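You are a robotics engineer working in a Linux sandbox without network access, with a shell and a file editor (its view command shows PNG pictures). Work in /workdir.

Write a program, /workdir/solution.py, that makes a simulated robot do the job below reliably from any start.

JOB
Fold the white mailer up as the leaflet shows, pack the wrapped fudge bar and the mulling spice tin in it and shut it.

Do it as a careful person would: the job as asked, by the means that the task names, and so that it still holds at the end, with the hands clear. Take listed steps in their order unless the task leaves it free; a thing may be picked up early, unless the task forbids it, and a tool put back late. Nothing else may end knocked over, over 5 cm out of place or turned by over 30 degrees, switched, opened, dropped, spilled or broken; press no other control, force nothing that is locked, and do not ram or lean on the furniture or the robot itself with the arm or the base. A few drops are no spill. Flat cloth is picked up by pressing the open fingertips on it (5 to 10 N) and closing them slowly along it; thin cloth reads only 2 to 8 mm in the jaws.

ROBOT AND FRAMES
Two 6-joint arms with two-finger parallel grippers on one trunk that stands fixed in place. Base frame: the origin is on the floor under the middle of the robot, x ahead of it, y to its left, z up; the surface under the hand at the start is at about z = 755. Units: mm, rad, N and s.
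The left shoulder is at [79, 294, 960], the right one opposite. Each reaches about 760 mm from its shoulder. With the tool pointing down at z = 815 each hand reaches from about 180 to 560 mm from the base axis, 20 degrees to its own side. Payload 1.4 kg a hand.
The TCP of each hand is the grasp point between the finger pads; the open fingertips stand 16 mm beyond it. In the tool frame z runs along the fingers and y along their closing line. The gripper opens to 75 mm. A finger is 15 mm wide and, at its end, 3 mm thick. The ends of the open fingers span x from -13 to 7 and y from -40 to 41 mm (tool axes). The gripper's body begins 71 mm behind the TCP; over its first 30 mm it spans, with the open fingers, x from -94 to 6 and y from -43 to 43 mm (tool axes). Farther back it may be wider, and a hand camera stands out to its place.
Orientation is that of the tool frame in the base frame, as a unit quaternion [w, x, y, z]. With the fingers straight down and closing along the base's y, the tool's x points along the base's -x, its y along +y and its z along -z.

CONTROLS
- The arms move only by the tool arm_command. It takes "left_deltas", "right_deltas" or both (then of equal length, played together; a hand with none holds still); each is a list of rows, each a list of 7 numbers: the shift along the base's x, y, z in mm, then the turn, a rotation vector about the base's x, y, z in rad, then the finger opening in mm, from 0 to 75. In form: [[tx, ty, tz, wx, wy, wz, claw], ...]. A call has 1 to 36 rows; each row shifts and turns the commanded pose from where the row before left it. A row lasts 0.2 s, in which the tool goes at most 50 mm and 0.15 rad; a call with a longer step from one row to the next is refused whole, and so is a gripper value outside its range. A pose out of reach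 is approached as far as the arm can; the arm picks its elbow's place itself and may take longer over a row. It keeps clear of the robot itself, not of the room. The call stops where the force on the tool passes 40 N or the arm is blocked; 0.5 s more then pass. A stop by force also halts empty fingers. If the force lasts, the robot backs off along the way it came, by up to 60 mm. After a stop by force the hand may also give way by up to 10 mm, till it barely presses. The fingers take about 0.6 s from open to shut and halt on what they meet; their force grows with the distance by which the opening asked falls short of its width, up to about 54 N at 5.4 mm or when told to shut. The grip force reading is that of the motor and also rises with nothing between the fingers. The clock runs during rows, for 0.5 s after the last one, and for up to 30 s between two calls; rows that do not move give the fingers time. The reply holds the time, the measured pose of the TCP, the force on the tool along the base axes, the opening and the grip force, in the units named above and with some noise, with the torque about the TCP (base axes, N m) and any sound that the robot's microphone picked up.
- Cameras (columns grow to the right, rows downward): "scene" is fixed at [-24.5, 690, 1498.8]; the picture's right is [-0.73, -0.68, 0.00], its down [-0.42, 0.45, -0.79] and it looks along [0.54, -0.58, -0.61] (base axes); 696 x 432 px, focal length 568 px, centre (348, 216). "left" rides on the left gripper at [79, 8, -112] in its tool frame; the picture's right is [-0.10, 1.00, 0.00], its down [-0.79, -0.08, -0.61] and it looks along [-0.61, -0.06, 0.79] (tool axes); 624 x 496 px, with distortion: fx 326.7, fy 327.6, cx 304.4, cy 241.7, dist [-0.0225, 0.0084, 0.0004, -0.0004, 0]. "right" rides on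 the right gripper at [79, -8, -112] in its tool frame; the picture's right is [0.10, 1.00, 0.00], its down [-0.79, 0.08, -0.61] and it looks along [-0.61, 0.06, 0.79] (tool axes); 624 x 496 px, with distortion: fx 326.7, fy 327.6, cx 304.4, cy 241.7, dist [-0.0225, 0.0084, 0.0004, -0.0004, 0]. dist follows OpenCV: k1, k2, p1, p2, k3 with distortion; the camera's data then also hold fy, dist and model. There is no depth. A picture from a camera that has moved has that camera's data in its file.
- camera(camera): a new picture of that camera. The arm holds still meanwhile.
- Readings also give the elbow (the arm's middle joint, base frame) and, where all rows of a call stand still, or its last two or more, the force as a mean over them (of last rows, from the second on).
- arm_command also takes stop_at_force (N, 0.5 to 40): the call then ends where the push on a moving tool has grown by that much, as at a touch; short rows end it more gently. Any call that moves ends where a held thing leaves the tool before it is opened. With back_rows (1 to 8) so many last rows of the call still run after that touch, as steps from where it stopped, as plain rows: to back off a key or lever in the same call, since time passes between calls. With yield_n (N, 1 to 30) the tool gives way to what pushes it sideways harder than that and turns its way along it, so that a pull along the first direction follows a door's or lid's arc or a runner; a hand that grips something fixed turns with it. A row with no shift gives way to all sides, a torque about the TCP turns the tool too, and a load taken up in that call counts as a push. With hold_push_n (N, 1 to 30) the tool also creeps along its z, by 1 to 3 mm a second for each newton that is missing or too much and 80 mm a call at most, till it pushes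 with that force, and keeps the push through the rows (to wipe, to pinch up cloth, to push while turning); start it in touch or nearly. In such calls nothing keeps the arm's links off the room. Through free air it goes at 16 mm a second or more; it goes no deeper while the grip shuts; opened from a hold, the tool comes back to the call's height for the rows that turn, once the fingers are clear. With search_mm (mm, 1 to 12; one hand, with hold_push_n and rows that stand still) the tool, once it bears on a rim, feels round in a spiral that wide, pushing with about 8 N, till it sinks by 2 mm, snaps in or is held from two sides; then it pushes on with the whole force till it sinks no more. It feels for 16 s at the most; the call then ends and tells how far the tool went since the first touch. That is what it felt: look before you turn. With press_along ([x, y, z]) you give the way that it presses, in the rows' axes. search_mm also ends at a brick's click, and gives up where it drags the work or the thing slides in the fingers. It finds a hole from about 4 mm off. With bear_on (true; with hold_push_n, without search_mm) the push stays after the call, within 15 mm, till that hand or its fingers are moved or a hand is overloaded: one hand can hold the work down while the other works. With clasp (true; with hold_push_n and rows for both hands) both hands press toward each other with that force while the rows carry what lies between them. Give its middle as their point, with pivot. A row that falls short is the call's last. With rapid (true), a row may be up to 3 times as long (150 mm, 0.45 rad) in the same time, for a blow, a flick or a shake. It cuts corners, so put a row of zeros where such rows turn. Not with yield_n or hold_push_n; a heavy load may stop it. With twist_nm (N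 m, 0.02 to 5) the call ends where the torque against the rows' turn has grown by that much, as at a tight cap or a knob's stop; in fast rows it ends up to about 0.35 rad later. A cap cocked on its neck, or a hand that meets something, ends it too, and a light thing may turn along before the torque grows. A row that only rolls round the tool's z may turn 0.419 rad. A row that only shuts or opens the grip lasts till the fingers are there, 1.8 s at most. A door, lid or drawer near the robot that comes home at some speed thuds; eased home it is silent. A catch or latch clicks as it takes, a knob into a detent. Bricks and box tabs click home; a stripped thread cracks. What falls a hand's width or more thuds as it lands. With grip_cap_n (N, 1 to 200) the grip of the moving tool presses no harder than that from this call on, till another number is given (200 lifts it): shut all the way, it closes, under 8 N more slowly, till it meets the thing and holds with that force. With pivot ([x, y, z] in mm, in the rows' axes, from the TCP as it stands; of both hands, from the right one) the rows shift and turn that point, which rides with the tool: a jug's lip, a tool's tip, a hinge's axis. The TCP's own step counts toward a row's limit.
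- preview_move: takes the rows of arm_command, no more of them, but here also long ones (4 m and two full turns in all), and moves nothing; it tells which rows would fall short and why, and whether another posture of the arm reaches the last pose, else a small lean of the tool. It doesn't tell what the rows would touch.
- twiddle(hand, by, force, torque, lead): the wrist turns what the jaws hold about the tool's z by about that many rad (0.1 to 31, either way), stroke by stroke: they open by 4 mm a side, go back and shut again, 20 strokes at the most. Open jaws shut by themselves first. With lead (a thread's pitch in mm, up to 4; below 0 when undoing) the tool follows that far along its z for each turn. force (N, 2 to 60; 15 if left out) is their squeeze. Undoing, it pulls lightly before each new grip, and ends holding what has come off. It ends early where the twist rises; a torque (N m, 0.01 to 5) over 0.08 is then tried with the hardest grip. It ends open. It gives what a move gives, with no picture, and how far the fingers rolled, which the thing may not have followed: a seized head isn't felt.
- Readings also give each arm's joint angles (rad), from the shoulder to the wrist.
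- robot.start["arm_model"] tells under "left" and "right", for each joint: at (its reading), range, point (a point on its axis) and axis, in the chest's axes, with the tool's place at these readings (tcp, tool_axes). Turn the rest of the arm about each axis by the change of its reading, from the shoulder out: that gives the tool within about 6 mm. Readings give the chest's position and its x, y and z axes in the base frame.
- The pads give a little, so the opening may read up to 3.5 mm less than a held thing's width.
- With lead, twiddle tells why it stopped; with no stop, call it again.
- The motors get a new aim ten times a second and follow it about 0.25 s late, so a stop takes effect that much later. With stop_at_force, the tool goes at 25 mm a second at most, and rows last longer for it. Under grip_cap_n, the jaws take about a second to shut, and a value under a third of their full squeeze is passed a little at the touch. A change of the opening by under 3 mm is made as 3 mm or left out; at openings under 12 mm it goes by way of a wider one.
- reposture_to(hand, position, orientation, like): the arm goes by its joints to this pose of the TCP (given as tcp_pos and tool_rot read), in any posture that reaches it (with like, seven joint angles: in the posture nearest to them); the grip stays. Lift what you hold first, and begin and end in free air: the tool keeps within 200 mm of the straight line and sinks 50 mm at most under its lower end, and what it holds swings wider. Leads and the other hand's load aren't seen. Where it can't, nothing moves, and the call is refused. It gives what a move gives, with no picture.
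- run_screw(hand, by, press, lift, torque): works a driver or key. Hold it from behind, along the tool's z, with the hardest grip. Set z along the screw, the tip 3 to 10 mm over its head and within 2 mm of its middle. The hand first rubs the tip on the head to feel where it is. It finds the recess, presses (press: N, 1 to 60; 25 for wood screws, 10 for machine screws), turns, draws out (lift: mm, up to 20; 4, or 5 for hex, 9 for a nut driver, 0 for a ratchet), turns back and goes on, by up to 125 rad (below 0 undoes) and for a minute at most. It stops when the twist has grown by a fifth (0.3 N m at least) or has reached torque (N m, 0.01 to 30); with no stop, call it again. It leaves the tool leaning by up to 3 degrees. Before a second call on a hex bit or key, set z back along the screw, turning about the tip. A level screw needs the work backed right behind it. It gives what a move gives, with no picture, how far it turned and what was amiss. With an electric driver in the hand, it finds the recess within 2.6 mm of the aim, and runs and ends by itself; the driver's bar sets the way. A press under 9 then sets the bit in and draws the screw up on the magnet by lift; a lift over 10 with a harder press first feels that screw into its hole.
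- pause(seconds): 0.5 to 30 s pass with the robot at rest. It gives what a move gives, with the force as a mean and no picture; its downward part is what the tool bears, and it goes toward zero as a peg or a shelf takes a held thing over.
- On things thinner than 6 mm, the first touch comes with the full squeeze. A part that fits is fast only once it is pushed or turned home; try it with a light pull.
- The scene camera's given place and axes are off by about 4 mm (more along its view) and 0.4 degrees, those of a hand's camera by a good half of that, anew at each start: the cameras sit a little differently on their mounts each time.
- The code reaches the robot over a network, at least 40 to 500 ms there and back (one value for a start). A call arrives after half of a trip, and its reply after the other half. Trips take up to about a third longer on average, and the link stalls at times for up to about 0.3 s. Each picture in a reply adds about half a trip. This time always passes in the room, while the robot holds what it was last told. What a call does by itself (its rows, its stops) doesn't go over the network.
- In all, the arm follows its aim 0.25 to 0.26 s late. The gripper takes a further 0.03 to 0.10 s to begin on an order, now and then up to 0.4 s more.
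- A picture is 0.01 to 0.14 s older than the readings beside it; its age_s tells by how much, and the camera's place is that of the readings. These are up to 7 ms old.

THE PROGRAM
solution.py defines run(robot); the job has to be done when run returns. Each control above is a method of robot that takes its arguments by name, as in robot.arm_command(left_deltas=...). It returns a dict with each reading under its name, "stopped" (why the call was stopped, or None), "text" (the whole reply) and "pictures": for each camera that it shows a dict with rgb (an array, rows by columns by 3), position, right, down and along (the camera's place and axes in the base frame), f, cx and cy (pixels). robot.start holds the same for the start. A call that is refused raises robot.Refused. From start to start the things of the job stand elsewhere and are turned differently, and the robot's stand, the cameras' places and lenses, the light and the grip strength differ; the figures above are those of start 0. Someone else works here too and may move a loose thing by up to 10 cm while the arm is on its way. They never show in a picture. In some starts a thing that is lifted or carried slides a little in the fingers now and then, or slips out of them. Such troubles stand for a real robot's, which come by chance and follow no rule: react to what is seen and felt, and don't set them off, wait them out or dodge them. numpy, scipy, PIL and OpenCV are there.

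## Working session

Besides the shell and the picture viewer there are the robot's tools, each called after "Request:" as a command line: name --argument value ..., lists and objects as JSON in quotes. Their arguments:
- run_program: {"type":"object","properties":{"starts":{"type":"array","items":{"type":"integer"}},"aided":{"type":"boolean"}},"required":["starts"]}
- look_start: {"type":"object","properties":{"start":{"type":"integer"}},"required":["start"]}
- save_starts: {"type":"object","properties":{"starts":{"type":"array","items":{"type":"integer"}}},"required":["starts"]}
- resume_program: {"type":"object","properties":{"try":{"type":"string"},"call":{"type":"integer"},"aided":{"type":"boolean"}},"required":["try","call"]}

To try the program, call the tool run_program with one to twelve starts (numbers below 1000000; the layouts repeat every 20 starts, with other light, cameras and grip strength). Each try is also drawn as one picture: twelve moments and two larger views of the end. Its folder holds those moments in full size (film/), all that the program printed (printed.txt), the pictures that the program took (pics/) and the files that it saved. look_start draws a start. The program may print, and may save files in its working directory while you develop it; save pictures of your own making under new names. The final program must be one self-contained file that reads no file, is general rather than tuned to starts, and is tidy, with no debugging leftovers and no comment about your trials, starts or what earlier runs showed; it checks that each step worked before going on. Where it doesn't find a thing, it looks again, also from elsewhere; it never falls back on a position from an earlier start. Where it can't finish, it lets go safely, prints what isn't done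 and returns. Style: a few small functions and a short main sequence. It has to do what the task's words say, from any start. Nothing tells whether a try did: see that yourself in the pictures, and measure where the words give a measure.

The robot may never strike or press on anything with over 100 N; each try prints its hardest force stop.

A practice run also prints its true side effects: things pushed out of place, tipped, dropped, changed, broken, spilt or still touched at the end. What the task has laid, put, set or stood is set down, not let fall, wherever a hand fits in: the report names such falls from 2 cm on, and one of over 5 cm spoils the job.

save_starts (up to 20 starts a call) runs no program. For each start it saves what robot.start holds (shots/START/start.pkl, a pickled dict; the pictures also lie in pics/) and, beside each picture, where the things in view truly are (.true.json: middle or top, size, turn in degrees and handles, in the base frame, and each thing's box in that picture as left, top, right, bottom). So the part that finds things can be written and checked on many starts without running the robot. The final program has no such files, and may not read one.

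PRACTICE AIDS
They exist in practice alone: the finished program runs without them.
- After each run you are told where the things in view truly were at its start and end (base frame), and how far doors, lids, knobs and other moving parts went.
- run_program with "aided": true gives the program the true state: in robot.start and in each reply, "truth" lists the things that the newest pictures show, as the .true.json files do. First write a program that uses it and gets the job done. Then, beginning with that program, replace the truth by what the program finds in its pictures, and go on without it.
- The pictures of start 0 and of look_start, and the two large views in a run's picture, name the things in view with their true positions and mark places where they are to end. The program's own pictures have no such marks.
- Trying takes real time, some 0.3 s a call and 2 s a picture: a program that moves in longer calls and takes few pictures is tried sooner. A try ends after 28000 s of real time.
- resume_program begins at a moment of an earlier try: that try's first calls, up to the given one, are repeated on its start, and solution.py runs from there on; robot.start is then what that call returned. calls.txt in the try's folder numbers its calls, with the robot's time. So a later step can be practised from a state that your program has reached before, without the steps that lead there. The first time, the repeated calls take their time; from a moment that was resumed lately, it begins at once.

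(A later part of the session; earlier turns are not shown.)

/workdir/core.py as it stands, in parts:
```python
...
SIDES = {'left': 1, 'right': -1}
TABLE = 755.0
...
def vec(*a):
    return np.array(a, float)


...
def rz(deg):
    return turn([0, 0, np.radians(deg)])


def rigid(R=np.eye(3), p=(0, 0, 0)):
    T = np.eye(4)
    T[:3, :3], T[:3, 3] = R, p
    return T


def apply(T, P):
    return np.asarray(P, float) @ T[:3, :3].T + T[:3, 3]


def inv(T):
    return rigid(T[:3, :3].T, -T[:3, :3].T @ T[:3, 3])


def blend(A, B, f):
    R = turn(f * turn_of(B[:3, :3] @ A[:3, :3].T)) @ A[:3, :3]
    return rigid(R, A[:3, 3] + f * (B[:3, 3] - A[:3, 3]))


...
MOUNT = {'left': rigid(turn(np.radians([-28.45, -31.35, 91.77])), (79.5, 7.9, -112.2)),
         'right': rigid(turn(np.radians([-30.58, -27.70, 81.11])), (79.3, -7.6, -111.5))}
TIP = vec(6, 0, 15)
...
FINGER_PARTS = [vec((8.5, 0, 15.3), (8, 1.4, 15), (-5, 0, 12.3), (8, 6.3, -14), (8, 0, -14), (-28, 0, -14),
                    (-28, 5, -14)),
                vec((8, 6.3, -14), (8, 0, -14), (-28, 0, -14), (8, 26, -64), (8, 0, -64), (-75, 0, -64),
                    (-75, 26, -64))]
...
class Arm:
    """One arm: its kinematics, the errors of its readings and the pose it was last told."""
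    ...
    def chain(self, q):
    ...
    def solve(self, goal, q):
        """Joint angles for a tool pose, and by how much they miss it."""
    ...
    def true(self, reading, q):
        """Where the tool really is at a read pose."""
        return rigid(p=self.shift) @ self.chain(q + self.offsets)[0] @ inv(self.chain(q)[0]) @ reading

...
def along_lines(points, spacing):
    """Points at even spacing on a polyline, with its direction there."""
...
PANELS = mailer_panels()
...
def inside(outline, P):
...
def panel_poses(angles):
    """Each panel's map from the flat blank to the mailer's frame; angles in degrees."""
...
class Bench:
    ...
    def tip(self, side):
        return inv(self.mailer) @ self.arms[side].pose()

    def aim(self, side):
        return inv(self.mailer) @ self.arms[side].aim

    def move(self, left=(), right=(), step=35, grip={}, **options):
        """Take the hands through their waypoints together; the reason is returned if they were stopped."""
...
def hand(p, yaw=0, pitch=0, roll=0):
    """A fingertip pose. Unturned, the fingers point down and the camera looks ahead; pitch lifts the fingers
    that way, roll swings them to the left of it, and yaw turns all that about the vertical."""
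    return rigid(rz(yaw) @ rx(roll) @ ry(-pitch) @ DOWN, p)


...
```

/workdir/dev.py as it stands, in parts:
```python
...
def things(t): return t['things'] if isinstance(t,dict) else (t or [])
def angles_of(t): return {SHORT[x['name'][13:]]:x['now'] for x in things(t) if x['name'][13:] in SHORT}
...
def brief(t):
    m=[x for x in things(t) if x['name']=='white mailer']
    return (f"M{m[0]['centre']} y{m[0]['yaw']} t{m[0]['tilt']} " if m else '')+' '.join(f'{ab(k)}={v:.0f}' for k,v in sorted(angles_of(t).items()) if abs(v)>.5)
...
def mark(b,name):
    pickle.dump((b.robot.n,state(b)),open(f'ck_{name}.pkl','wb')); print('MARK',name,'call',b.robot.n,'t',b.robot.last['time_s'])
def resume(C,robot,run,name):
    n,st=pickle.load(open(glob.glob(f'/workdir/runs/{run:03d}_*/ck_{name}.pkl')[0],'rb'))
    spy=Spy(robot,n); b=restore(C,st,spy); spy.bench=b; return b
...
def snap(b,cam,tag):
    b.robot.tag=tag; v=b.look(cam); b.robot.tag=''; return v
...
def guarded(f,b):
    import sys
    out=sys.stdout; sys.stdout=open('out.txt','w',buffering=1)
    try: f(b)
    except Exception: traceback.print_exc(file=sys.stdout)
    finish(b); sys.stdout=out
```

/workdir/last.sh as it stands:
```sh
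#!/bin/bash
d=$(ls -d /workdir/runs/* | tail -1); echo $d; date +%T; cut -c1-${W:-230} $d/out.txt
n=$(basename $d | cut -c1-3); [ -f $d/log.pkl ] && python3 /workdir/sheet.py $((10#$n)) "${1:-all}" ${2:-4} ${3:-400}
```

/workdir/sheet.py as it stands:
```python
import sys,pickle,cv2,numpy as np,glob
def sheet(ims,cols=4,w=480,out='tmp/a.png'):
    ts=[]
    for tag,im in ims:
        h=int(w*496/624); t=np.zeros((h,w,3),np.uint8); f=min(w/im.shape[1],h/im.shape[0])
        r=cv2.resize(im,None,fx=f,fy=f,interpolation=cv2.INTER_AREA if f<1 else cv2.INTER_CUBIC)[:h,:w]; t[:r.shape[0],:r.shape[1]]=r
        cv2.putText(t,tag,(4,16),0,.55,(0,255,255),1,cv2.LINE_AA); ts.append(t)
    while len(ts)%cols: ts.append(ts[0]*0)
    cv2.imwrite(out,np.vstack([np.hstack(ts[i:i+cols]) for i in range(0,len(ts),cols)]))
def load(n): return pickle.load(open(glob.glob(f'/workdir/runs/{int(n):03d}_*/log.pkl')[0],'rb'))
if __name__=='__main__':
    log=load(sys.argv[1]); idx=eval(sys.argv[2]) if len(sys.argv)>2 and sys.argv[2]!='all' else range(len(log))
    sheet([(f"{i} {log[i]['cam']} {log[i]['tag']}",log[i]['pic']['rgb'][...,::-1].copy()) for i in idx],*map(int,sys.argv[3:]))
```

```bash
cd /workdir && ./last.sh all 4 400
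```

```text
/workdir/runs/011_start1
18:58:46
70 [ 75.7 107.9  30.8] [0.  1.7 0. ] M[329.0, 83.0, 757.0] y-90.0 t0 LBE=67
off [ 79.5 124.5  15.3] [0.3 0.9 1.5] M[329.0, 83.0, 757.0] y-90.0 t0 LBE=43
90 [76.7 94.7 40.4] [-2.6  2.1  0.9] M[329.0, 83.0, 757.0] y-90.0 t0 LBE=90
off [ 80.3 120.6  20.9] [ 1.  -0.2  0.3] M[329.0, 83.0, 757.0] y-90.0 t0 LBE=51
110 [75.9 82.2 39.7] [-1.6  1.7 -0.2] M[329.0, 83.0, 757.0] y-90.0 t0 LBE=106
off [ 80.4 112.3  32.2] [ 0.9 -0.3  0.7] M[329.0, 83.0, 757.0] y-90.0 t0 LBE=64
130 [76.4 69.5 35.6] [-3.   2.4  0.8] M[329.0, 83.0, 757.0] y-90.0 t0 LBE=126
off [ 75.7 103.3  32.5] [-1.2 -1.  -0.3] M[329.0, 84.0, 757.0] y-90.0 t0 LBE=77
150 [76.4 60.2 27.4] [-2.6  2.7  0.8] M[329.0, 84.0, 757.0] y-90.0 t0 LBE=146
off [76.4 90.2 36. ] [ 2.2 -1.  -1.2] M[329.0, 84.0, 757.0] y-90.0 t0 LBE=99
10s [76.4 90.2 36. ] [ 2.2 -1.  -1.2] M[330.0, 84.0, 757.0] y-90.0 t0 LBE=99
```

View /workdir/tmp/a.png

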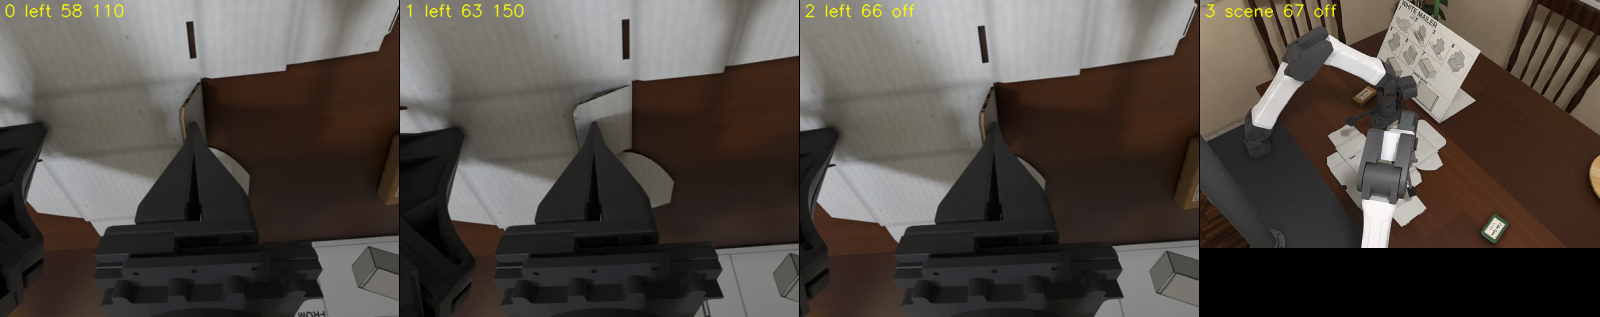

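```bash
cd /workdir && cat > tmp/lay.py <<'E'
import json,glob,numpy as np,pickle
for n in range(20):
    T={}
    for f in glob.glob(f'shots/{n}/pics/*.true.json'):
        for t in json.load(open(f))['things']: T[t['name']]=t
    m=T.get('white mailer',{}).get('centre',[0,0]); s=f"{n:2d} M{m[:2]}"
    for k,sg in(('wrapped fudge bar',1),('mulling spice tin',-1)):
        if k in T:
            c=T[k]['centre']; d=np.array(c[:2])-(60,300*sg)
            s+=f"  {k[-3:]} {c[0]:.0f},{c[1]:.0f} rel {c[0]-m[0]:.0f},{c[1]-m[1]:.0f} r{np.hypot(*d):.0f} yaw-dir {((T[k]['yaw']-np.degrees(np.arctan2(d[1],d[0]))+90)%180-90):.0f}"
    print(s,[k for k in T if 'mailer' not in k and k[-3:] not in('bar','tin')])
s=pickle.load(open('shots/1/start.pkl','rb')); print(s['arm_model']['left'])
E
python3 tmp/lay.py
```

```text
 0 M[425.0, 80.0]  bar 578,450 rel 153,370 r539 yaw-dir 28  tin 589,-282 rel 164,-362 r529 yaw-dir -68 []
 1 M[325.0, 80.0]  bar 493,380 rel 168,300 r440 yaw-dir 3  tin 490,-304 rel 165,-384 r430 yaw-dir 13 []
 2 M[275.0, -70.0]  bar 381,311 rel 106,381 r321 yaw-dir 19  tin 403,-379 rel 128,-309 r352 yaw-dir -81 []
 3 M[325.0, -70.0]  bar 454,312 rel 129,382 r394 yaw-dir -9  tin 457,-337 rel 132,-267 r399 yaw-dir 87 []
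 4 M[375.0, -20.0]  bar 534,345 rel 159,365 r476 yaw-dir -63  tin 528,-298 rel 153,-278 r468 yaw-dir 85 []
 5 M[375.0, 130.0]  bar 511,474 rel 136,344 r483 yaw-dir 66  tin 544,-192 rel 169,-322 r496 yaw-dir -57 []
 6 M[325.0, 80.0]  bar 445,435 rel 120,355 r408 yaw-dir -54  tin 476,-184 rel 151,-264 r432 yaw-dir 69 []
 7 M[375.0, -20.0]  bar 521,329 rel 146,349 r462 yaw-dir -3  tin 544,-294 rel 169,-274 r484 yaw-dir 87 []
 8 M[275.0, 30.0]  bar 434,368 rel 159,338 r380 yaw-dir -22  tin 404,-239 rel 129,-269 r349 yaw-dir 77 []
 9 M[325.0, 80.0]  bar 388,474 rel 63,394 r371 yaw-dir -8  tin 479,-289 rel 154,-369 r419 yaw-dir 75 []
10 M[425.0, 130.0]  bar 585,492 rel 160,362 r559 yaw-dir -49 []
11 M[275.0, 80.0]  bar 428,413 rel 153,333 r385 yaw-dir 8  tin 401,-192 rel 126,-272 r358 yaw-dir 68 ['leaflet']
12 M[375.0, 130.0]  bar 466,458 rel 91,328 r436 yaw-dir -60  tin 513,-240 rel 138,-370 r457 yaw-dir -79 []
13 M[425.0, 30.0]  bar 556,348 rel 131,318 r498 yaw-dir -15  tin 565,-311 rel 140,-341 r505 yaw-dir 85 []
14 M[425.0, 130.0]  bar 508,504 rel 83,374 r492 yaw-dir 63 []
15 M[275.0, 80.0]  bar 384,406 rel 109,326 r341 yaw-dir -62  tin 430,-225 rel 155,-305 r378 yaw-dir 86 []
16 M[375.0, 80.0]  bar 478,421 rel 103,341 r435 yaw-dir 25  tin 537,-223 rel 162,-303 r483 yaw-dir -75 []
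17 M[375.0, 130.0]  bar 461,478 rel 86,348 r439 yaw-dir 79  tin 527,-219 rel 152,-349 r474 yaw-dir 53 []
18 M[275.0, -70.0]  bar 369,288 rel 94,358 r309 yaw-dir 64  tin 405,-413 rel 130,-343 r363 yaw-dir -70 []
19 M[325.0, 80.0]  bar 408,457 rel 83,377 r382 yaw-dir -8  tin 486,-292 rel 161,-372 r426 yaw-dir -71 []
{'at': [-0.71681, 0.07435, 0.0, 1.60553, 1.4577, 1.57935, -0.71663], 'range': [[-2.58309, 3.01942], [-1.53589, 2.05949], [0.0, 0.0], [0.03491, 3.05433], [-1.53589, 1.53589], [0.03491, 3.10669], [-2.05949, 2.05949]], 'point': [[60.0, 300.0, -40.9], [75.1, 313.1, 0.0], [75.1, 313.1, 0.0], [89.9, 326.0, 263.3], [278.4, 490.3, 296.2], [308.4, 516.4, 222.4], [278.5, 490.8, 186.9]], 'axis': [[0.0, 0.0, -1.0], [-0.6569, 0.754, 0.0], [0.0, 0.0, 0.0], [-0.6569, 0.754, 0.0], [-0.6569, 0.754, 0.0], [0.754, 0.6569, 0.004], [0.0026, -0.0091, 1.0]], 'slides': [False, False, False, False, False, False, False], 'tcp': [234.2, 492.0, 56.1], 'tool_axes': [[-1.0, -0.0002, 0.0026], [-0.0002, 1.0, 0.0091], [-0.0026, 0.0091, -1.0]]}
```

```bash
cd /workdir && cat > plan.py <<'E'
"""Offline clearance and reach checks (development only)."""
import sys; sys.path.insert(0,'/workdir')
import pickle, numpy as np, core as C
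from core import *
from scipy.spatial import ConvexHull
np.set_printoptions(precision=1,suppress=True,linewidth=200)
def cyl(x,r,z0,z1): return np.array([(x+r*np.cos(a),r*np.sin(a),z) for a in np.arange(12)*np.pi/6 for z in(z0,z1)])
def box(c,s,R=np.eye(3)): return np.array([(x,y,z) for x in(-1,1) for y in(-1,1) for z in(-1,1)])*np.array(s)/2@R.T+c
def parts(side,T,w):
    tool=T@rigid(p=-TIP); d={}
    for s in(1,-1):
        d[f'tip{s:+d}']=FINGER_PARTS[0]*(1,s,1)+(0,s*w/2,0); d[f'fin{s:+d}']=FINGER_PARTS[1]*(1,s,1)+(0,s*w/2,0)
    d['body']=box((-44,0,-86),(100,86,30)); d['motor']=cyl(-44,36,-100,-200)
    d['cam']=apply(MOUNT[side],box((8,0,-10),(46,46,28))); d['bracket']=box((30,0,-125),(90,30,20))
    return {k:apply(tool,v) for k,v in d.items()}
def fill(outline,sp=4):
    o=np.array(outline,float); g=np.stack(np.meshgrid(*[np.arange(a,b,sp) for a,b in zip(o.min(0),o.max(0))]),-1).reshape(-1,2)
    e=along_lines(np.vstack([o,o[:1]]),2)[0]; P=np.vstack([g[inside(outline,g)],e,o]); return np.c_[P,np.full(len(P),1.5)]
CLOUD={n:fill(p[3]) for n,p in PANELS.items()}
def dist(hull,P):
    eq=ConvexHull(hull).equations; return (P@eq[:,:3].T+eq[:,3]).max(1).min()
def surf(h):
    H=ConvexHull(h); w=np.array([(a,b,6-a-b) for a in range(7) for b in range(7-a)])/6
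    return np.einsum('kj,sjd->skd',w,h[H.simplices]).reshape(-1,3)
def clear(side,T,w,angles,other=None,lim=12,mx=370):
    pp=panel_poses(angles); out=[]; ps=parts(side,T,w)
    for n in PANELS:
        P=apply(pp[n],CLOUD[n])
        if P[:,2].max()<4: continue
        d,k=min((dist(h,P)-1.5,k) for k,h in ps.items())
        if d<lim: out.append(f'{k}/{n}:{d:.0f}')
    z,k=min((h[:,2].min(),k) for k,h in ps.items() if k[:3]!='tip')
    if z<lim: out.append(f'{k}/table:{z:.0f}')
    plat=box((160-mx-200,0,80),(400,890,46)); d,k=min((dist(plat,surf(h)),k) for k,h in ps.items())
    if d<40: out.append(f'{k}/robot:{d:.0f}')
    if other is not None:
        po=parts(*other); d,k,j=min((dist(h,surf(g)),k,j) for k,h in ps.items() for j,g in po.items())
        if d<60: out.append(f'{k}/other {j}:{d:.0f}')
    return ' '.join(out)
START=pickle.load(open('/workdir/shots/1/start.pkl','rb')); ARMS={s:Arm(s,START) for s in SIDES}
def ik(side,Ts,at=(370,0)):
    a=ARMS[side]; q=np.array([-a.sign*.6,.4,1.6,1.,1.57,-a.sign*.3]); out=[]; cur=a.chain(q)[0]
    for T in Ts:
        g=rigid(p=(*at,TABLE))@T@rigid(p=-TIP); lim=a.limits; a.limits=lim+[-.5,.5]
        for f in(.25,.5,.75,1): q,miss=a.solve(blend(cur,g,f),q)
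        a.limits=lim; cur=g; m=np.minimum(q-lim[:,0],lim[:,1]-q)
        out.append(f"q{np.degrees(q).round().astype(int)}"+(f' LIMIT J{m.argmin()+1} {np.degrees(m.min()):.0f}' if m.min()<.12 else '')+(f' MISS {miss:.0f}' if miss>1 else ''))
    return out
E
cat > tmp/t.py <<'E'
import sys; sys.path.insert(0,'/workdir')
from plan import *
for yaw,roll in((0,-70),(25,-70),(-20,-70)):
  for at in((370,0),(275,0),(325,100)):
    g=hand((178,70,1.5),yaw,0,roll)
    A=(0,45,90,120,146); Ts=[panel_poses({'back':a})['lid']@g for a in A]
    print(yaw,roll,at)
    for a,T,q in zip(A,Ts,ik('left',Ts,at)): print('  ',a,q,clear('left',T,3,{'back':a},mx=at[0]) if at[0]==370 else '')
E
python3 tmp/t.py
```

```text
0 -70 (370, 0)
   0 q[ 6 86 38 39 21 18] body/table:-9
   45 q[  8  46 104 -26  26  12] tip+1/lid:-3 tip+1/left wing:-3
   90 q[ 11  35 144 -90  31   0] LIMIT J4 -2 tip+1/lid:-3 tip+1/left wing:-3
   120 q[  15   62  161 -117   34  -14] LIMIT J4 -29 MISS 157 tip+1/lid:-3 tip+1/left wing:-3 cam/table:-9
   146 q[  17   53  138   54  -27 -147] LIMIT J5 -29 MISS 238 tip+1/lid:-3 tip+1/left wing:-3 cam/table:-30 body/robot:34
0 -70 (275, 0)
   0 q[ 8 63 89  7 21 22] 
   45 q[ 10  33 131 -43  28  15] 
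   90 q[  16   33  166 -109   36    0] LIMIT J4 -21 
   120 q[  25 -117  204    1   44  -18] LIMIT J2 -29 MISS 66 
   146 q[ 34 -97 204 -79  47 -39] LIMIT J3 -29 MISS 318 
0 -70 (325, 100)
   0 q[ -5  82  46  64  21 -13] 
   45 q[ -6  39 111   0  16 -15] 
   90 q[ -9  33 156 -99  11   0] LIMIT J4 -11 
   120 q[ -13   31  149   26  -11 -145] LIMIT J6 -27 
   146 q[ -16   59  163  -57  -17 -129] LIMIT J5 -19 
25 -70 (370, 0)
   0 q[  7  66  93 -35  37  61] body/table:-9
   45 q[  8  57 119 -89  40  53] LIMIT J4 -1 tip+1/lid:-3 cam/left back ear:7 tip+1/left wing:-3 cam/table:-14
   90 q[  10   69  136 -117   39   41] LIMIT J4 -29 MISS 171 tip+1/lid:-3 cam/left back ear:7 tip+1/left wing:-3 cam/table:-27
   120 q[-14  47 161  27 -27 -81] LIMIT J5 -29 MISS 363 tip+1/lid:-3 cam/left back ear:7 tip+1/left wing:-3 cam/table:-45
   146 q[  12   62  130   -6  -27 -147] LIMIT J5 -29 MISS 23 tip+1/lid:-3 cam/left back ear:7 tip+1/left wing:-3 cam/table:-53
25 -70 (275, 0)
   0 q[  8  57 121 -55  38  63] 
   45 q[  11   54  142 -109   42   53] LIMIT J4 -21 
   90 q[   6   77  198 -112   33   32] LIMIT J4 -24 MISS 492 
   120 q[  17   52  145   18  -27 -147] LIMIT J5 -29 MISS 63 
   146 q[  19   65  147  -14  -27 -147] LIMIT J5 -29 MISS 70 
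25 -70 (325, 100)
   0 q[ -6  59 105 -26  27  45] 
   45 q[  -8   55  130 -101   24   55] LIMIT J4 -13 
   90 q[ -10   94  169 -117   25   71] LIMIT J4 -29 MISS 476 
   120 q[ -12   49  147  -25  -27 -103] LIMIT J5 -29 MISS 22 
   146 q[ -13   69  147  -70  -27 -105] LIMIT J5 -29 MISS 48 
-20 -70 (370, 0)
   0 q[  8  98   9  89  23 -20] LIMIT J4 -1 MISS 79 body/table:-9
   45 q[ 10 112 -27 101  30 -26] LIMIT J3 -29 MISS 128 tip+1/lid:-3 tip-1/flap:9 tip+1/left wing:-3
   90 q[ 16 147 -27 117  42 -30] LIMIT J4 -29 MISS 542 tip+1/lid:-3 tip-1/flap:9 tip+1/left wing:-3
   120 q[ 25 147 -27 117  53 -39] LIMIT J4 -29 MISS 591 tip+1/lid:-3 tip-1/flap:9 tip+1/left wing:-3
   146 q[ 34 147 -27 117  63 -54] LIMIT J4 -29 MISS 615 tip+1/lid:-3 tip-1/flap:9 tip+1/left wing:-3 cam/table:-3 motor/robot:-8
-20 -70 (275, 0)
   0 q[ 10 101   8  96  22 -27] LIMIT J4 -8 MISS 7 
   45 q[ 13 147 -27 117  31 -22] LIMIT J4 -29 MISS 406 
   90 q[ 23 147 -27 117  48 -23] LIMIT J4 -29 MISS 536 
   120 q[ 43 147 -27 117  72 -32] LIMIT J4 -29 MISS 589 
   146 q[ 69 147 -27 117 100 -56] LIMIT J4 -29 MISS 597 
-20 -70 (325, 100)
   0 q[ -1 102   5 113  29 -44] LIMIT J4 -25 MISS 61 
   45 q[ -2 147 -27 117  28 -51] LIMIT J4 -29 MISS 366 
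   90 q[ -3 147 -27 117  26 -53] LIMIT J4 -29 MISS 457 
   120 q[ -5 147 -27 117  22 -52] LIMIT J4 -29 MISS 525 
   146 q[ -9 147 -27 117  18 -42] LIMIT J4 -29 MISS 615 
```

```bash
cd /workdir && cat >> exp_common.py <<'E'
NAME={1:'left',-1:'right'}
def H(s,p,yaw=0,pitch=0,roll=0,w=0):
    """Left-hand pose mirrored for side s; with w, the point is the outer finger's tip."""
    return hand((p[0],s*p[1],p[2]),s*yaw,pitch,s*roll)@rigid(p=(0,-s*w/2,0))
def go(b,paths,grip={},**k): return b.move(**{NAME[s]:p for s,p in paths.items()},grip={NAME[s]:w for s,w in grip.items()},**k)
def tp(b,tag,*ss):
    print(b.robot.n,tag,*[f"{NAME[s][0]}{b.tip(NAME[s])[:3,3]} F{b.arms[NAME[s]].force}" for s in ss],'|',brief(b.robot.truth))
def true_mailer(b):
    t={x['name']:x for x in things(b.robot.truth)}; m=t['white mailer']
    return rigid(rz(m['yaw']+90),(*m['centre'][:2],TABLE))
def sync(b):
    if not hasattr(b,'gauge'): b.gauge=b.mailer@inv(true_mailer(b))
    b.mailer=b.gauge@true_mailer(b); b.angles.update(angles_of(b.robot.truth))
E
cat > solution.py <<'E'
import sys; sys.path.insert(0,'/workdir')
from exp_common import *
def main(b):
    s=-1; snap(b,'scene','start'); sync(b); w=40
    def L(y,z): return H(s,(176,y,z),0,20,-14,w)
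    def K(p): return H(-s,p,-30,25)
    go(b,{s:[L(142,40)],-s:[K((170,50,50))]},{s:w,-s:0})
    go(b,{-s:[K((170,50,12))]}); go(b,{-s:[K((170,50,-24))]},step=8); sync(b); tp(b,'hold',-s)
    go(b,{s:[L(140,12)]}); snap(b,NAME[s],'pre')
    go(b,{s:[L(139,-3),L(108,-1)]},step=5); tp(b,'push',s)
    go(b,{s:[L(108,14),L(106,26),L(100,36),L(96,40)]},step=3); tp(b,'lift',s)
    go(b,{s:[L(125,36),L(150,25)]},step=10); tp(b,'off',s); snap(b,NAME[s],'off')
    def K(p): return H(-s,p,-80,35)
    go(b,{-s:[b.aim(NAME[-s])@rigid(p=(0,0,-70)),K((-10,30,40)),K((-10,30,12))]}); go(b,{-s:[K((-10,30,-24))]},step=8); sync(b); tp(b,'hold',-s)
    snap(b,'scene','held'); mark(b,'wing')
    def U(a,r,y,under=5):
        t=np.radians(a); return H(s,(54+r*np.cos(t)+under*np.sin(t),y,r*np.sin(t)-under*np.cos(t)+1.5),0,0,-48)
    go(b,{s:[H(s,(172,150,30),0,0,-48),H(s,(172,140,4),0,0,-48)]},{s:0}); go(b,{s:[H(s,(172,112,2),0,0,-48)]},step=6); tp(b,'under',s); snap(b,NAME[s],'under')
    for a,r,y in((10,118,105),(20,116,98),(30,114,90),(45,110,80),(60,105,70),(75,95,62),(90,85,60),(100,80,60)):
        go(b,{s:[U(a,r,y)]},step=6); tp(b,f'{a}',s)
        if a in(30,60,100): snap(b,'scene',f'{a}')
    go(b,{s:[U(80,85,60),U(60,95,65),U(45,100,80),U(35,100,150)]},step=15); tp(b,'off',s); snap(b,'scene','off'); mark(b,'back1')
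def run(robot): guarded(main,resume(C,robot,4,'cal'))
E
```

```text
(no output)
```

Request:
resume_program --try "004_start1" --call 26 --aided true

```text
start 1: the program ran to its end; ended at 81 s after 29 calls; force stops 1, the hardest at 40 N; side effects: gift box is still touched; picture: runs/012_start1/film.png
truly, at the start (base frame, mm): white mailer middle [325.0, 80.0, 756.0], turned -90.0 degrees; wrapped fudge bar middle [493.0, 380.0, 764.0], turned 13.0 degrees; white mailer inside top [329.0, 80.0, 758.0], turned -90.0 degrees; mulling spice tin middle [490.0, -304.0, 764.0], turned -168.0 degrees; white mailer left inner wall middle [325.0, 266.0, 756.0], turned to 0.0 degrees (shut 90.0, open 0.0); white mailer left wall top middle [325.0, 233.0, 756.0], turned to 0.0 degrees (shut 90.0, open 0.0); white mailer right inner wall middle [325.0, -106.0, 756.0], turned to 0.0 degrees (shut 90.0, open 0.0); white mailer left front ear middle [242.0, 189.0, 756.0], turned to -0.0 degrees (shut 90.0, open 0.0); white mailer left outer wall middle [325.0, 199.0, 756.0], turned to -0.0 degrees (shut 90.0, open 0.0); white mailer right wall top middle [325.0, -73.0, 756.0], turned to 0.0 degrees (shut 90.0, open 0.0); white mailer left back ear middle [408.0, 189.0, 756.0], turned to 0.0 degrees (shut 90.0, open 0.0); white mailer right outer wall middle [325.0, -39.0, 756.0], turned to -0.0 degrees (shut 90.0, open 0.0)
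truly, at the end (base frame, mm): white mailer middle [338.0, 72.0, 756.0], turned -84.0 degrees; wrapped fudge bar middle [493.0, 380.0, 764.0], turned 13.0 degrees; white mailer inside top [342.0, 73.0, 758.0], turned -84.0 degrees; mulling spice tin middle [490.0, -304.0, 764.0], turned -168.0 degrees; white mailer left outer wall middle [326.0, 191.0, 757.0], turned to 0.1 degrees (shut 90.0, open 0.0); white mailer front wall middle [255.0, 64.0, 757.0], turned to 0.1 degrees (shut 90.0, open 0.0); white mailer back wall middle [422.0, 81.0, 756.0], turned to 0.0 degrees (shut 90.0, open 0.0); white mailer right back ear middle [432.0, -27.0, 757.0], turned to 0.0 degrees (shut 90.0, open 0.0); white mailer right lid wing middle [515.0, -9.0, 757.0], turned to 0.1 degrees (shut 90.0, open 0.0); white mailer left front ear middle [244.0, 172.0, 757.0], turned to 0.0 degrees (shut 90.0, open 0.0); white mailer left back ear middle [410.0, 189.0, 757.0], turned to 0.1 degrees (shut 90.0, open 0.0); white mailer left wall top middle [322.0, 224.0, 757.0], turned to 0.0 degrees (shut 90.0, open 0.0); white mailer right inner wall middle [358.0, -113.0, 757.0], turned to 0.0 degrees (shut 90.0, open 0.0); white mailer right wall top middle [354.0, -80.0, 757.0], turned to 0.0 degrees (shut 90.0, open 0.0); white mailer right outer wall middle [351.0, -46.0, 757.0], turned to 0.0 degrees (shut 90.0, open 0.0); white mailer left inner wall middle [319.0, 258.0, 757.0], turned to -0.0 degrees (shut 90.0, open 0.0)
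truly, parts that move: white mailer left inner wall turns from 90 (shut) to 0 (open) degrees: 0 at the start, 0 to 0 on the way, -0 at the end; white mailer left wall top turns from 90 (shut) to 0 (open) degrees: 0 at the start, 0 to 0 on the way, 0 at the end; white mailer right inner wall turns from 90 (shut) to 0 (open) degrees: 0 at the start, 0 to 0 on the way, 0 at the end; white mailer left front ear turns from 90 (shut) to 0 (open) degrees: -0 at the start, -0 to -0 on the way, 0 at the end; white mailer left outer wall turns from 90 (shut) to 0 (open) degrees: -0 at the start, -0 to 0.2 on the way, 0.1 at the end; white mailer right wall top turns from 90 (shut) to 0 (open) degrees: 0 at the start, 0 to 0 on the way, 0 at the end; white mailer left back ear turns from 90 (shut) to 0 (open) degrees: 0 at the start, 0 to 0.1 on the way, 0.1 at the end; white mailer right outer wall turns from 90 (shut) to 0 (open) degrees: -0 at the start, -0 to -0 on the way, 0 at the end
```

```bash
cd /workdir && ./last.sh all 3 520
```

```text
/workdir/runs/012_start1
19:07:41
30 hold l[174.1  48.5   4.8] F[-3.9  1.4 10.8] | M[330.0, 79.0, 757.0] y-90.0 t0 
33 push r[ 178.1 -107.2    7. ] F[-3.2 -5.1  1.2] | M[330.0, 79.0, 757.0] y-90.0 t0 
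34 lift r[175.7 -82.   35.8] F[-1.1 -1.2 -1.3] | M[330.0, 79.0, 757.0] y-90.0 t0 
35 off r[ 173.7 -132.3   23.3] F[ 2.4  1.  -0.5] | M[330.0, 79.0, 757.0] y-90.0 t0 
  STOP 38 stopped in row 5 (left hand): the force on the tool passed its limit at 40 N (the readings are from after the stop); the commanded pose is now the measured one
38 hold l[-3.2 29.1  6.3] F[-0.5  1.9  2.5] | M[335.0, 71.0, 756.0] y-90.0 t0 
MARK wing call 39 t 58.3
41 under r[ 173.4 -121.9    3. ] F[-3.1 -1.9  0. ] | M[336.0, 71.0, 756.0] y-88.0 t0 
43 10 r[ 167.9 -109.2    4.3] F[ 2.   0.2 -0.5] | M[338.0, 72.0, 756.0] y-84.0 t0 
44 20 r[ 162.3 -101.3   23.5] F[ 0.2  0.3 -0.4] | M[338.0, 72.0, 756.0] y-84.0 t0 
45 30 r[151.8 -93.2  41.7] F[ 4.2  1.1 -0.6] | M[338.0, 72.0, 756.0] y-84.0 t0 
47 45 r[131.4 -83.1  63.2] F[-0.4 -0.6 -0.2] | M[338.0, 72.0, 756.0] y-84.0 t0 
48 60 r[107.5 -73.   78.4] F[ 3.1  0.7 -0.2] | M[338.0, 72.0, 756.0] y-84.0 t0 
50 75 r[ 80.8 -65.2  81.2] F[ 4.3  0.2 -1.4] | M[338.0, 72.0, 756.0] y-84.0 t0 
51 90 r[ 56.9 -63.2  76.6] F[ 5.   0.6 -0.8] | M[338.0, 72.0, 756.0] y-84.0 t0 
52 100 r[ 42.2 -63.   71.3] F[ 5.4  0.1 -1.1] | M[338.0, 72.0, 756.0] y-84.0 t0 
54 off r[ 137.3 -151.1   51.3] F[-3.5  0.3  1. ] | M[338.0, 72.0, 756.0] y-84.0 t0 
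MARK back1 call 55 t 80.3
```

View /workdir/tmp/a.png

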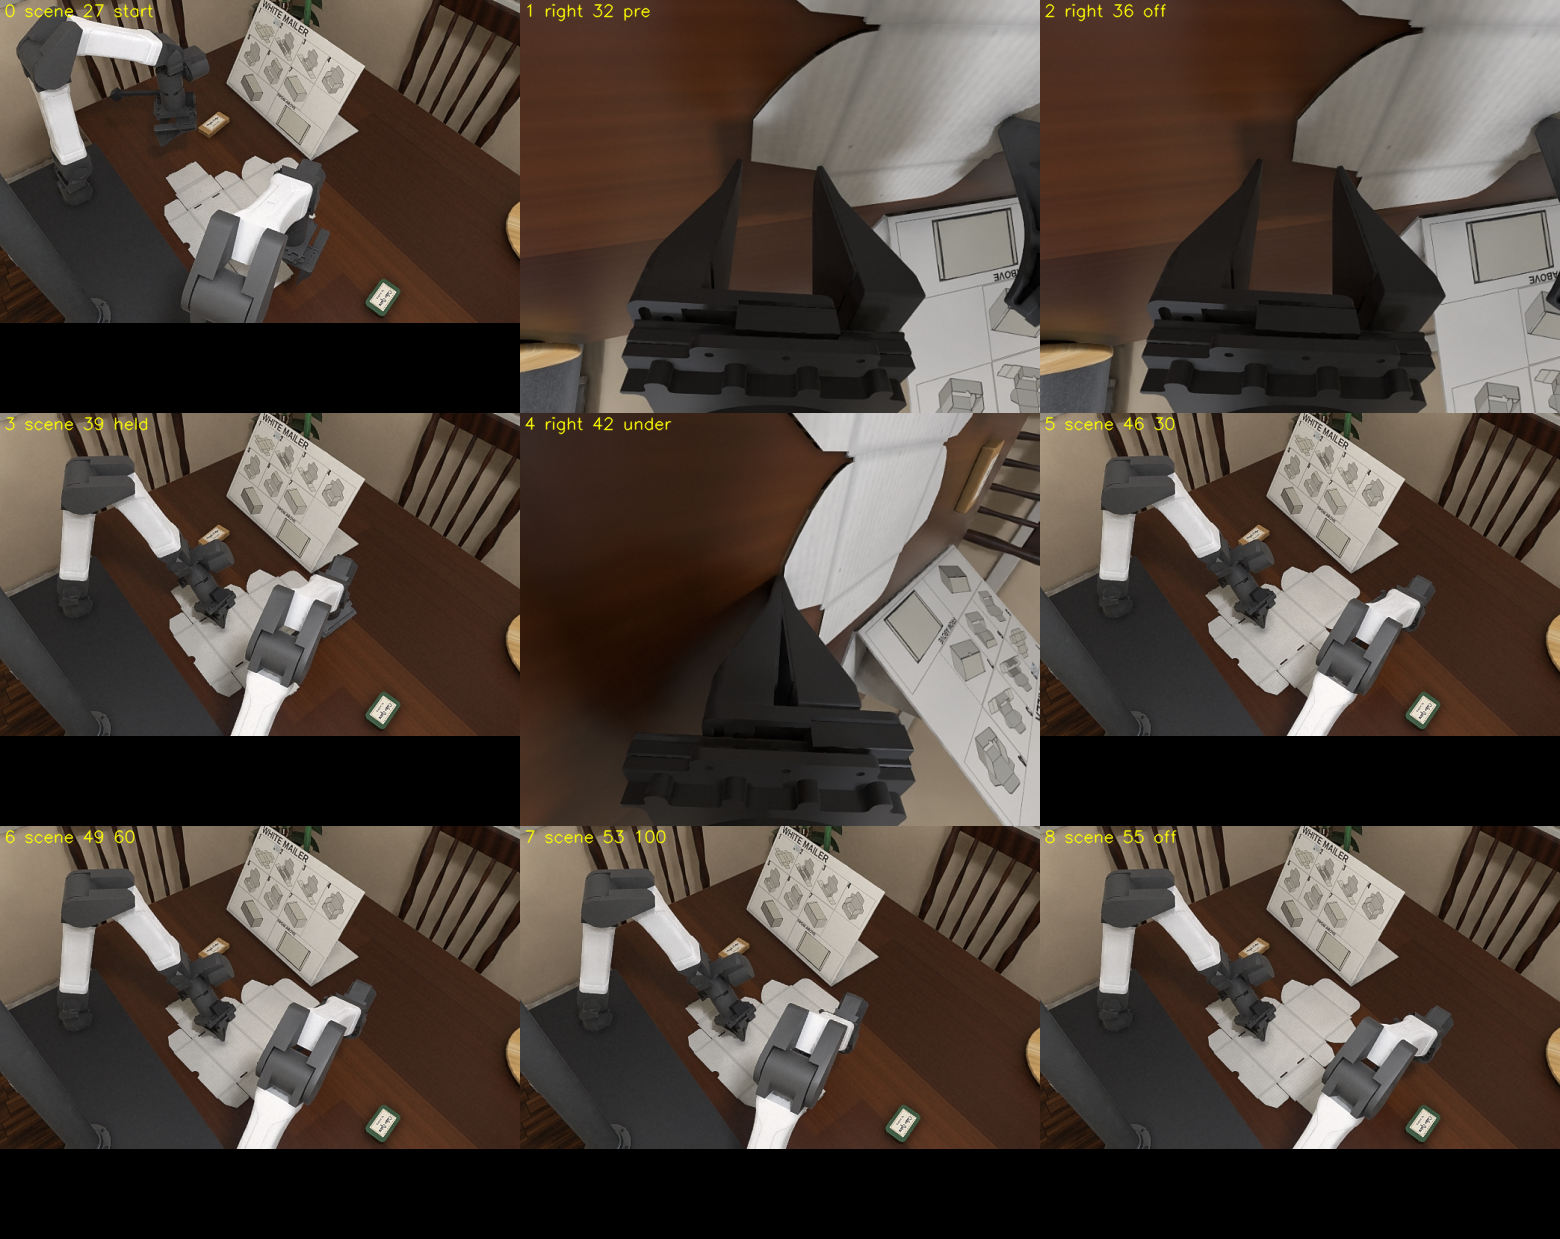

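```bash
cd /workdir && cat > solution.py <<'E'
import sys; sys.path.insert(0,'/workdir')
from exp_common import *
def main(b):
    rng=np.random.default_rng(0); D=[]
    def rec(tag):
        r=b.robot.last
        for h,a in b.arms.items(): D.append(dict(h=h,tag=tag,told=a.told,reading=a.reading,q=a.q,F=np.array(r[h+'_wrist_force']),T=np.array(r[h+'_torque'])))
    for k in range(9):
        base={s:(vec(rng.uniform(-20,160),rng.uniform(130,200)+(-80 if s>0 else 80),rng.uniform(50,120)),rng.uniform(-80,10),rng.uniform(0,30),rng.uniform(-35,0)) for s in(1,-1)}
        go(b,{s:[H(s,*base[s])] for s in base},{1:0,-1:0}); rec('big'); go(b,{s:[H(s,*base[s])] for s in base}); rec('still')
        for j in range(3):
            go(b,{s:[H(s,base[s][0]+rng.uniform(-22,22,3),*(np.array(base[s][1:])+rng.uniform(-8,8,3)))] for s in base},step=6); rec('small')
        if k%3==0:
            for z in(12,-3,-8,-13,-5,30):
                go(b,{s:[H(s,(*base[s][0][:2],z),*base[s][1:])] for s in base},step=10); rec('press')
    pickle.dump((D,b.robot.start),open('joint.pkl','wb'))
def run(robot): guarded(main,resume(C,robot,4,'cal'))
E
```

```text
(no output)
```

Request:
resume_program --try "004_start1" --call 26 --aided false

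```text
start 1: the program ran to its end; ended at 87 s after 33 calls; force stops 0; side effects: none; picture: runs/013_start1/film.png
truly, at the start (base frame, mm): white mailer middle [325.0, 80.0, 756.0], turned -90.0 degrees; wrapped fudge bar middle [493.0, 380.0, 764.0], turned 13.0 degrees; white mailer inside top [329.0, 80.0, 758.0], turned -90.0 degrees; mulling spice tin middle [490.0, -304.0, 764.0], turned -168.0 degrees; white mailer left inner wall middle [325.0, 266.0, 756.0], turned to 0.0 degrees (shut 90.0, open 0.0); white mailer left wall top middle [325.0, 233.0, 756.0], turned to 0.0 degrees (shut 90.0, open 0.0); white mailer right inner wall middle [325.0, -106.0, 756.0], turned to 0.0 degrees (shut 90.0, open 0.0); white mailer left front ear middle [242.0, 189.0, 756.0], turned to -0.0 degrees (shut 90.0, open 0.0); white mailer left outer wall middle [325.0, 199.0, 756.0], turned to -0.0 degrees (shut 90.0, open 0.0); white mailer right wall top middle [325.0, -73.0, 756.0], turned to 0.0 degrees (shut 90.0, open 0.0); white mailer left back ear middle [408.0, 189.0, 756.0], turned to 0.0 degrees (shut 90.0, open 0.0); white mailer right outer wall middle [325.0, -39.0, 756.0], turned to -0.0 degrees (shut 90.0, open 0.0)
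truly, at the end (base frame, mm): white mailer middle [324.0, 80.0, 757.0], turned -90.0 degrees; wrapped fudge bar middle [493.0, 380.0, 764.0], turned 13.0 degrees; white mailer inside top [328.0, 80.0, 758.0], turned -90.0 degrees; mulling spice tin middle [490.0, -304.0, 764.0], turned -168.0 degrees; white mailer left back ear middle [407.0, 189.0, 757.0], turned to -0.0 degrees (shut 90.0, open 0.0); white mailer left outer wall middle [324.0, 199.0, 757.0], turned to -0.0 degrees (shut 90.0, open 0.0); white mailer right inner wall middle [325.0, -106.0, 757.0], turned to -0.0 degrees (shut 90.0, open 0.0); white mailer left wall top middle [323.0, 233.0, 757.0], turned to 0.0 degrees (shut 90.0, open 0.0); white mailer left inner wall middle [323.0, 266.0, 757.0], turned to -0.0 degrees (shut 90.0, open 0.0); white mailer right wall top middle [325.0, -73.0, 757.0], turned to -0.0 degrees (shut 90.0, open 0.0); white mailer left lid wing middle [491.0, 180.0, 757.0], turned to 0.1 degrees (shut 90.0, open 0.0); white mailer back wall middle [409.0, 80.0, 757.0], turned to 0.0 degrees (shut 90.0, open 0.0); white mailer right outer wall middle [325.0, -39.0, 757.0], turned to 0.0 degrees (shut 90.0, open 0.0); white mailer left front ear middle [241.0, 188.0, 757.0], turned to 0.0 degrees (shut 90.0, open 0.0); white mailer right front ear middle [242.0, -29.0, 757.0], turned to -0.0 degrees (shut 90.0, open 0.0); white mailer right back ear middle [408.0, -28.0, 757.0], turned to 0.0 degrees (shut 90.0, open 0.0)
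truly, parts that move: white mailer left inner wall turns from 90 (shut) to 0 (open) degrees: 0 at the start, 0 to 0 on the way, -0 at the end; white mailer left wall top turns from 90 (shut) to 0 (open) degrees: 0 at the start, 0 to 0 on the way, 0 at the end; white mailer right inner wall turns from 90 (shut) to 0 (open) degrees: 0 at the start, 0 to 0 on the way, -0 at the end; white mailer left front ear turns from 90 (shut) to 0 (open) degrees: -0 at the start, -0 to -0 on the way, 0 at the end; white mailer left outer wall turns from 90 (shut) to 0 (open) degrees: -0 at the start, -0 to -0 on the way, -0 at the end; white mailer right wall top turns from 90 (shut) to 0 (open) degrees: 0 at the start, 0 to 0 on the way, -0 at the end; white mailer left back ear turns from 90 (shut) to 0 (open) degrees: 0 at the start, -0.1 to 0.1 on the way, -0 at the end; white mailer right outer wall turns from 90 (shut) to 0 (open) degrees: -0 at the start, -0 to -0 on the way, 0 at the end
```

```bash
cd /workdir && cat runs/013*/out.txt; cat > tmp/j.py <<'E'
import sys; sys.path.insert(0,'/workdir')
from plan import *
import glob, matplotlib; matplotlib.use('Agg'); import matplotlib.pyplot as plt
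D,_=pickle.load(open(glob.glob('/workdir/runs/013*/joint.pkl')[0],'rb'))
fig,ax=plt.subplots(4,6,figsize=(20,11))
for i,h in enumerate(SIDES):
    a=ARMS[h]; E=[];T=[];Q=[];tags=[];QT=[]
    for d in D:
        if d['h']!=h: continue
        qr,_=a.solve(d['reading'],d['q']); qt,_=a.solve(d['told'],qr); P,pts,axs=a.chain(qr)
        J=np.vstack([np.cross(axs,(P[:3,3]-pts)/1000).T,axs.T]); E.append(qt-qr); T.append(-J.T@np.r_[d['F'],d['T']]); Q.append(qr); tags.append(d['tag']); QT.append(qt)
    E,T,Q,tags,QT=map(np.array,(E,T,Q,tags,QT)); dq=np.r_[np.zeros((1,6)),np.diff(QT,axis=0)]
    for j in range(6):
        for t,c in(('big','b'),('still','c'),('small','g'),('press','r')):
            m=tags==t; ax[2*i,j].plot(np.degrees(E[m,j]),T[m,j],c+'.')
            if t!='press': ax[2*i+1,j].plot(np.degrees(dq[m,j]).clip(-12,12),np.degrees(E[m,j]),c+'.')
        ax[2*i,j].set_title(f'{h} J{j+1} K={np.polyfit(E[:,j],T[:,j],1)}'); ax[2*i+1,j].grid()
plt.tight_layout(); plt.savefig('/workdir/tmp/a.png',dpi=75)
E
python3 tmp/j.py
```

```text
Traceback (most recent call last):
  File "/workdir/dev.py", line 52, in guarded
    try: f(b)
         ~^^^
  File "solution.py", line 10, in main
    go(b,{s:[H(s,*base[s])] for s in base},{1:0,-1:0}); rec('big'); go(b,{s:[H(s,*base[s])] for s in base}); rec('still')
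    ~~^^^^^^^^^^^^^^^^^^^^^^^^^^^^^^^^^^^^^^^^^^^^^^^^
  File "/workdir/exp_common.py", line 28, in go
    def go(b,paths,grip={},**k): return b.move(**{NAME[s]:p for s,p in paths.items()},grip={NAME[s]:w for s,w in grip.items()},**k)
                                        ~~~~~~^^^^^^^^^^^^^^^^^^^^^^^^^^^^^^^^^^^^^^^^^^^^^^^^^^^^^^^^^^^^^^^^^^^^^^^^^^^^^^^^^^^^^
  File "/workdir/core.py", line 402, in move
    return self.send(rows, **options)
           ~~~~~~~~~^^^^^^^^^^^^^^^^^
  File "/workdir/core.py", line 407, in send
    reply = self.robot.arm_command(**{side + '_deltas': part[first:first + 36]
  File "/workdir/dev.py", line 19, in f
    r=getattr(s._r,name)(**kw); s.n+=1
Refused: row 7 steps farther than a row can; nothing movedTraceback (most recent call last):
  File "/workdir/tmp/j.py", line 3, in <module>
    import glob, matplotlib; matplotlib.use('Agg'); import matplotlib.pyplot as plt
    ^^^^^^^^^^^^^^^^^^^^^^^
ModuleNotFoundError: No module named 'matplotlib'
```

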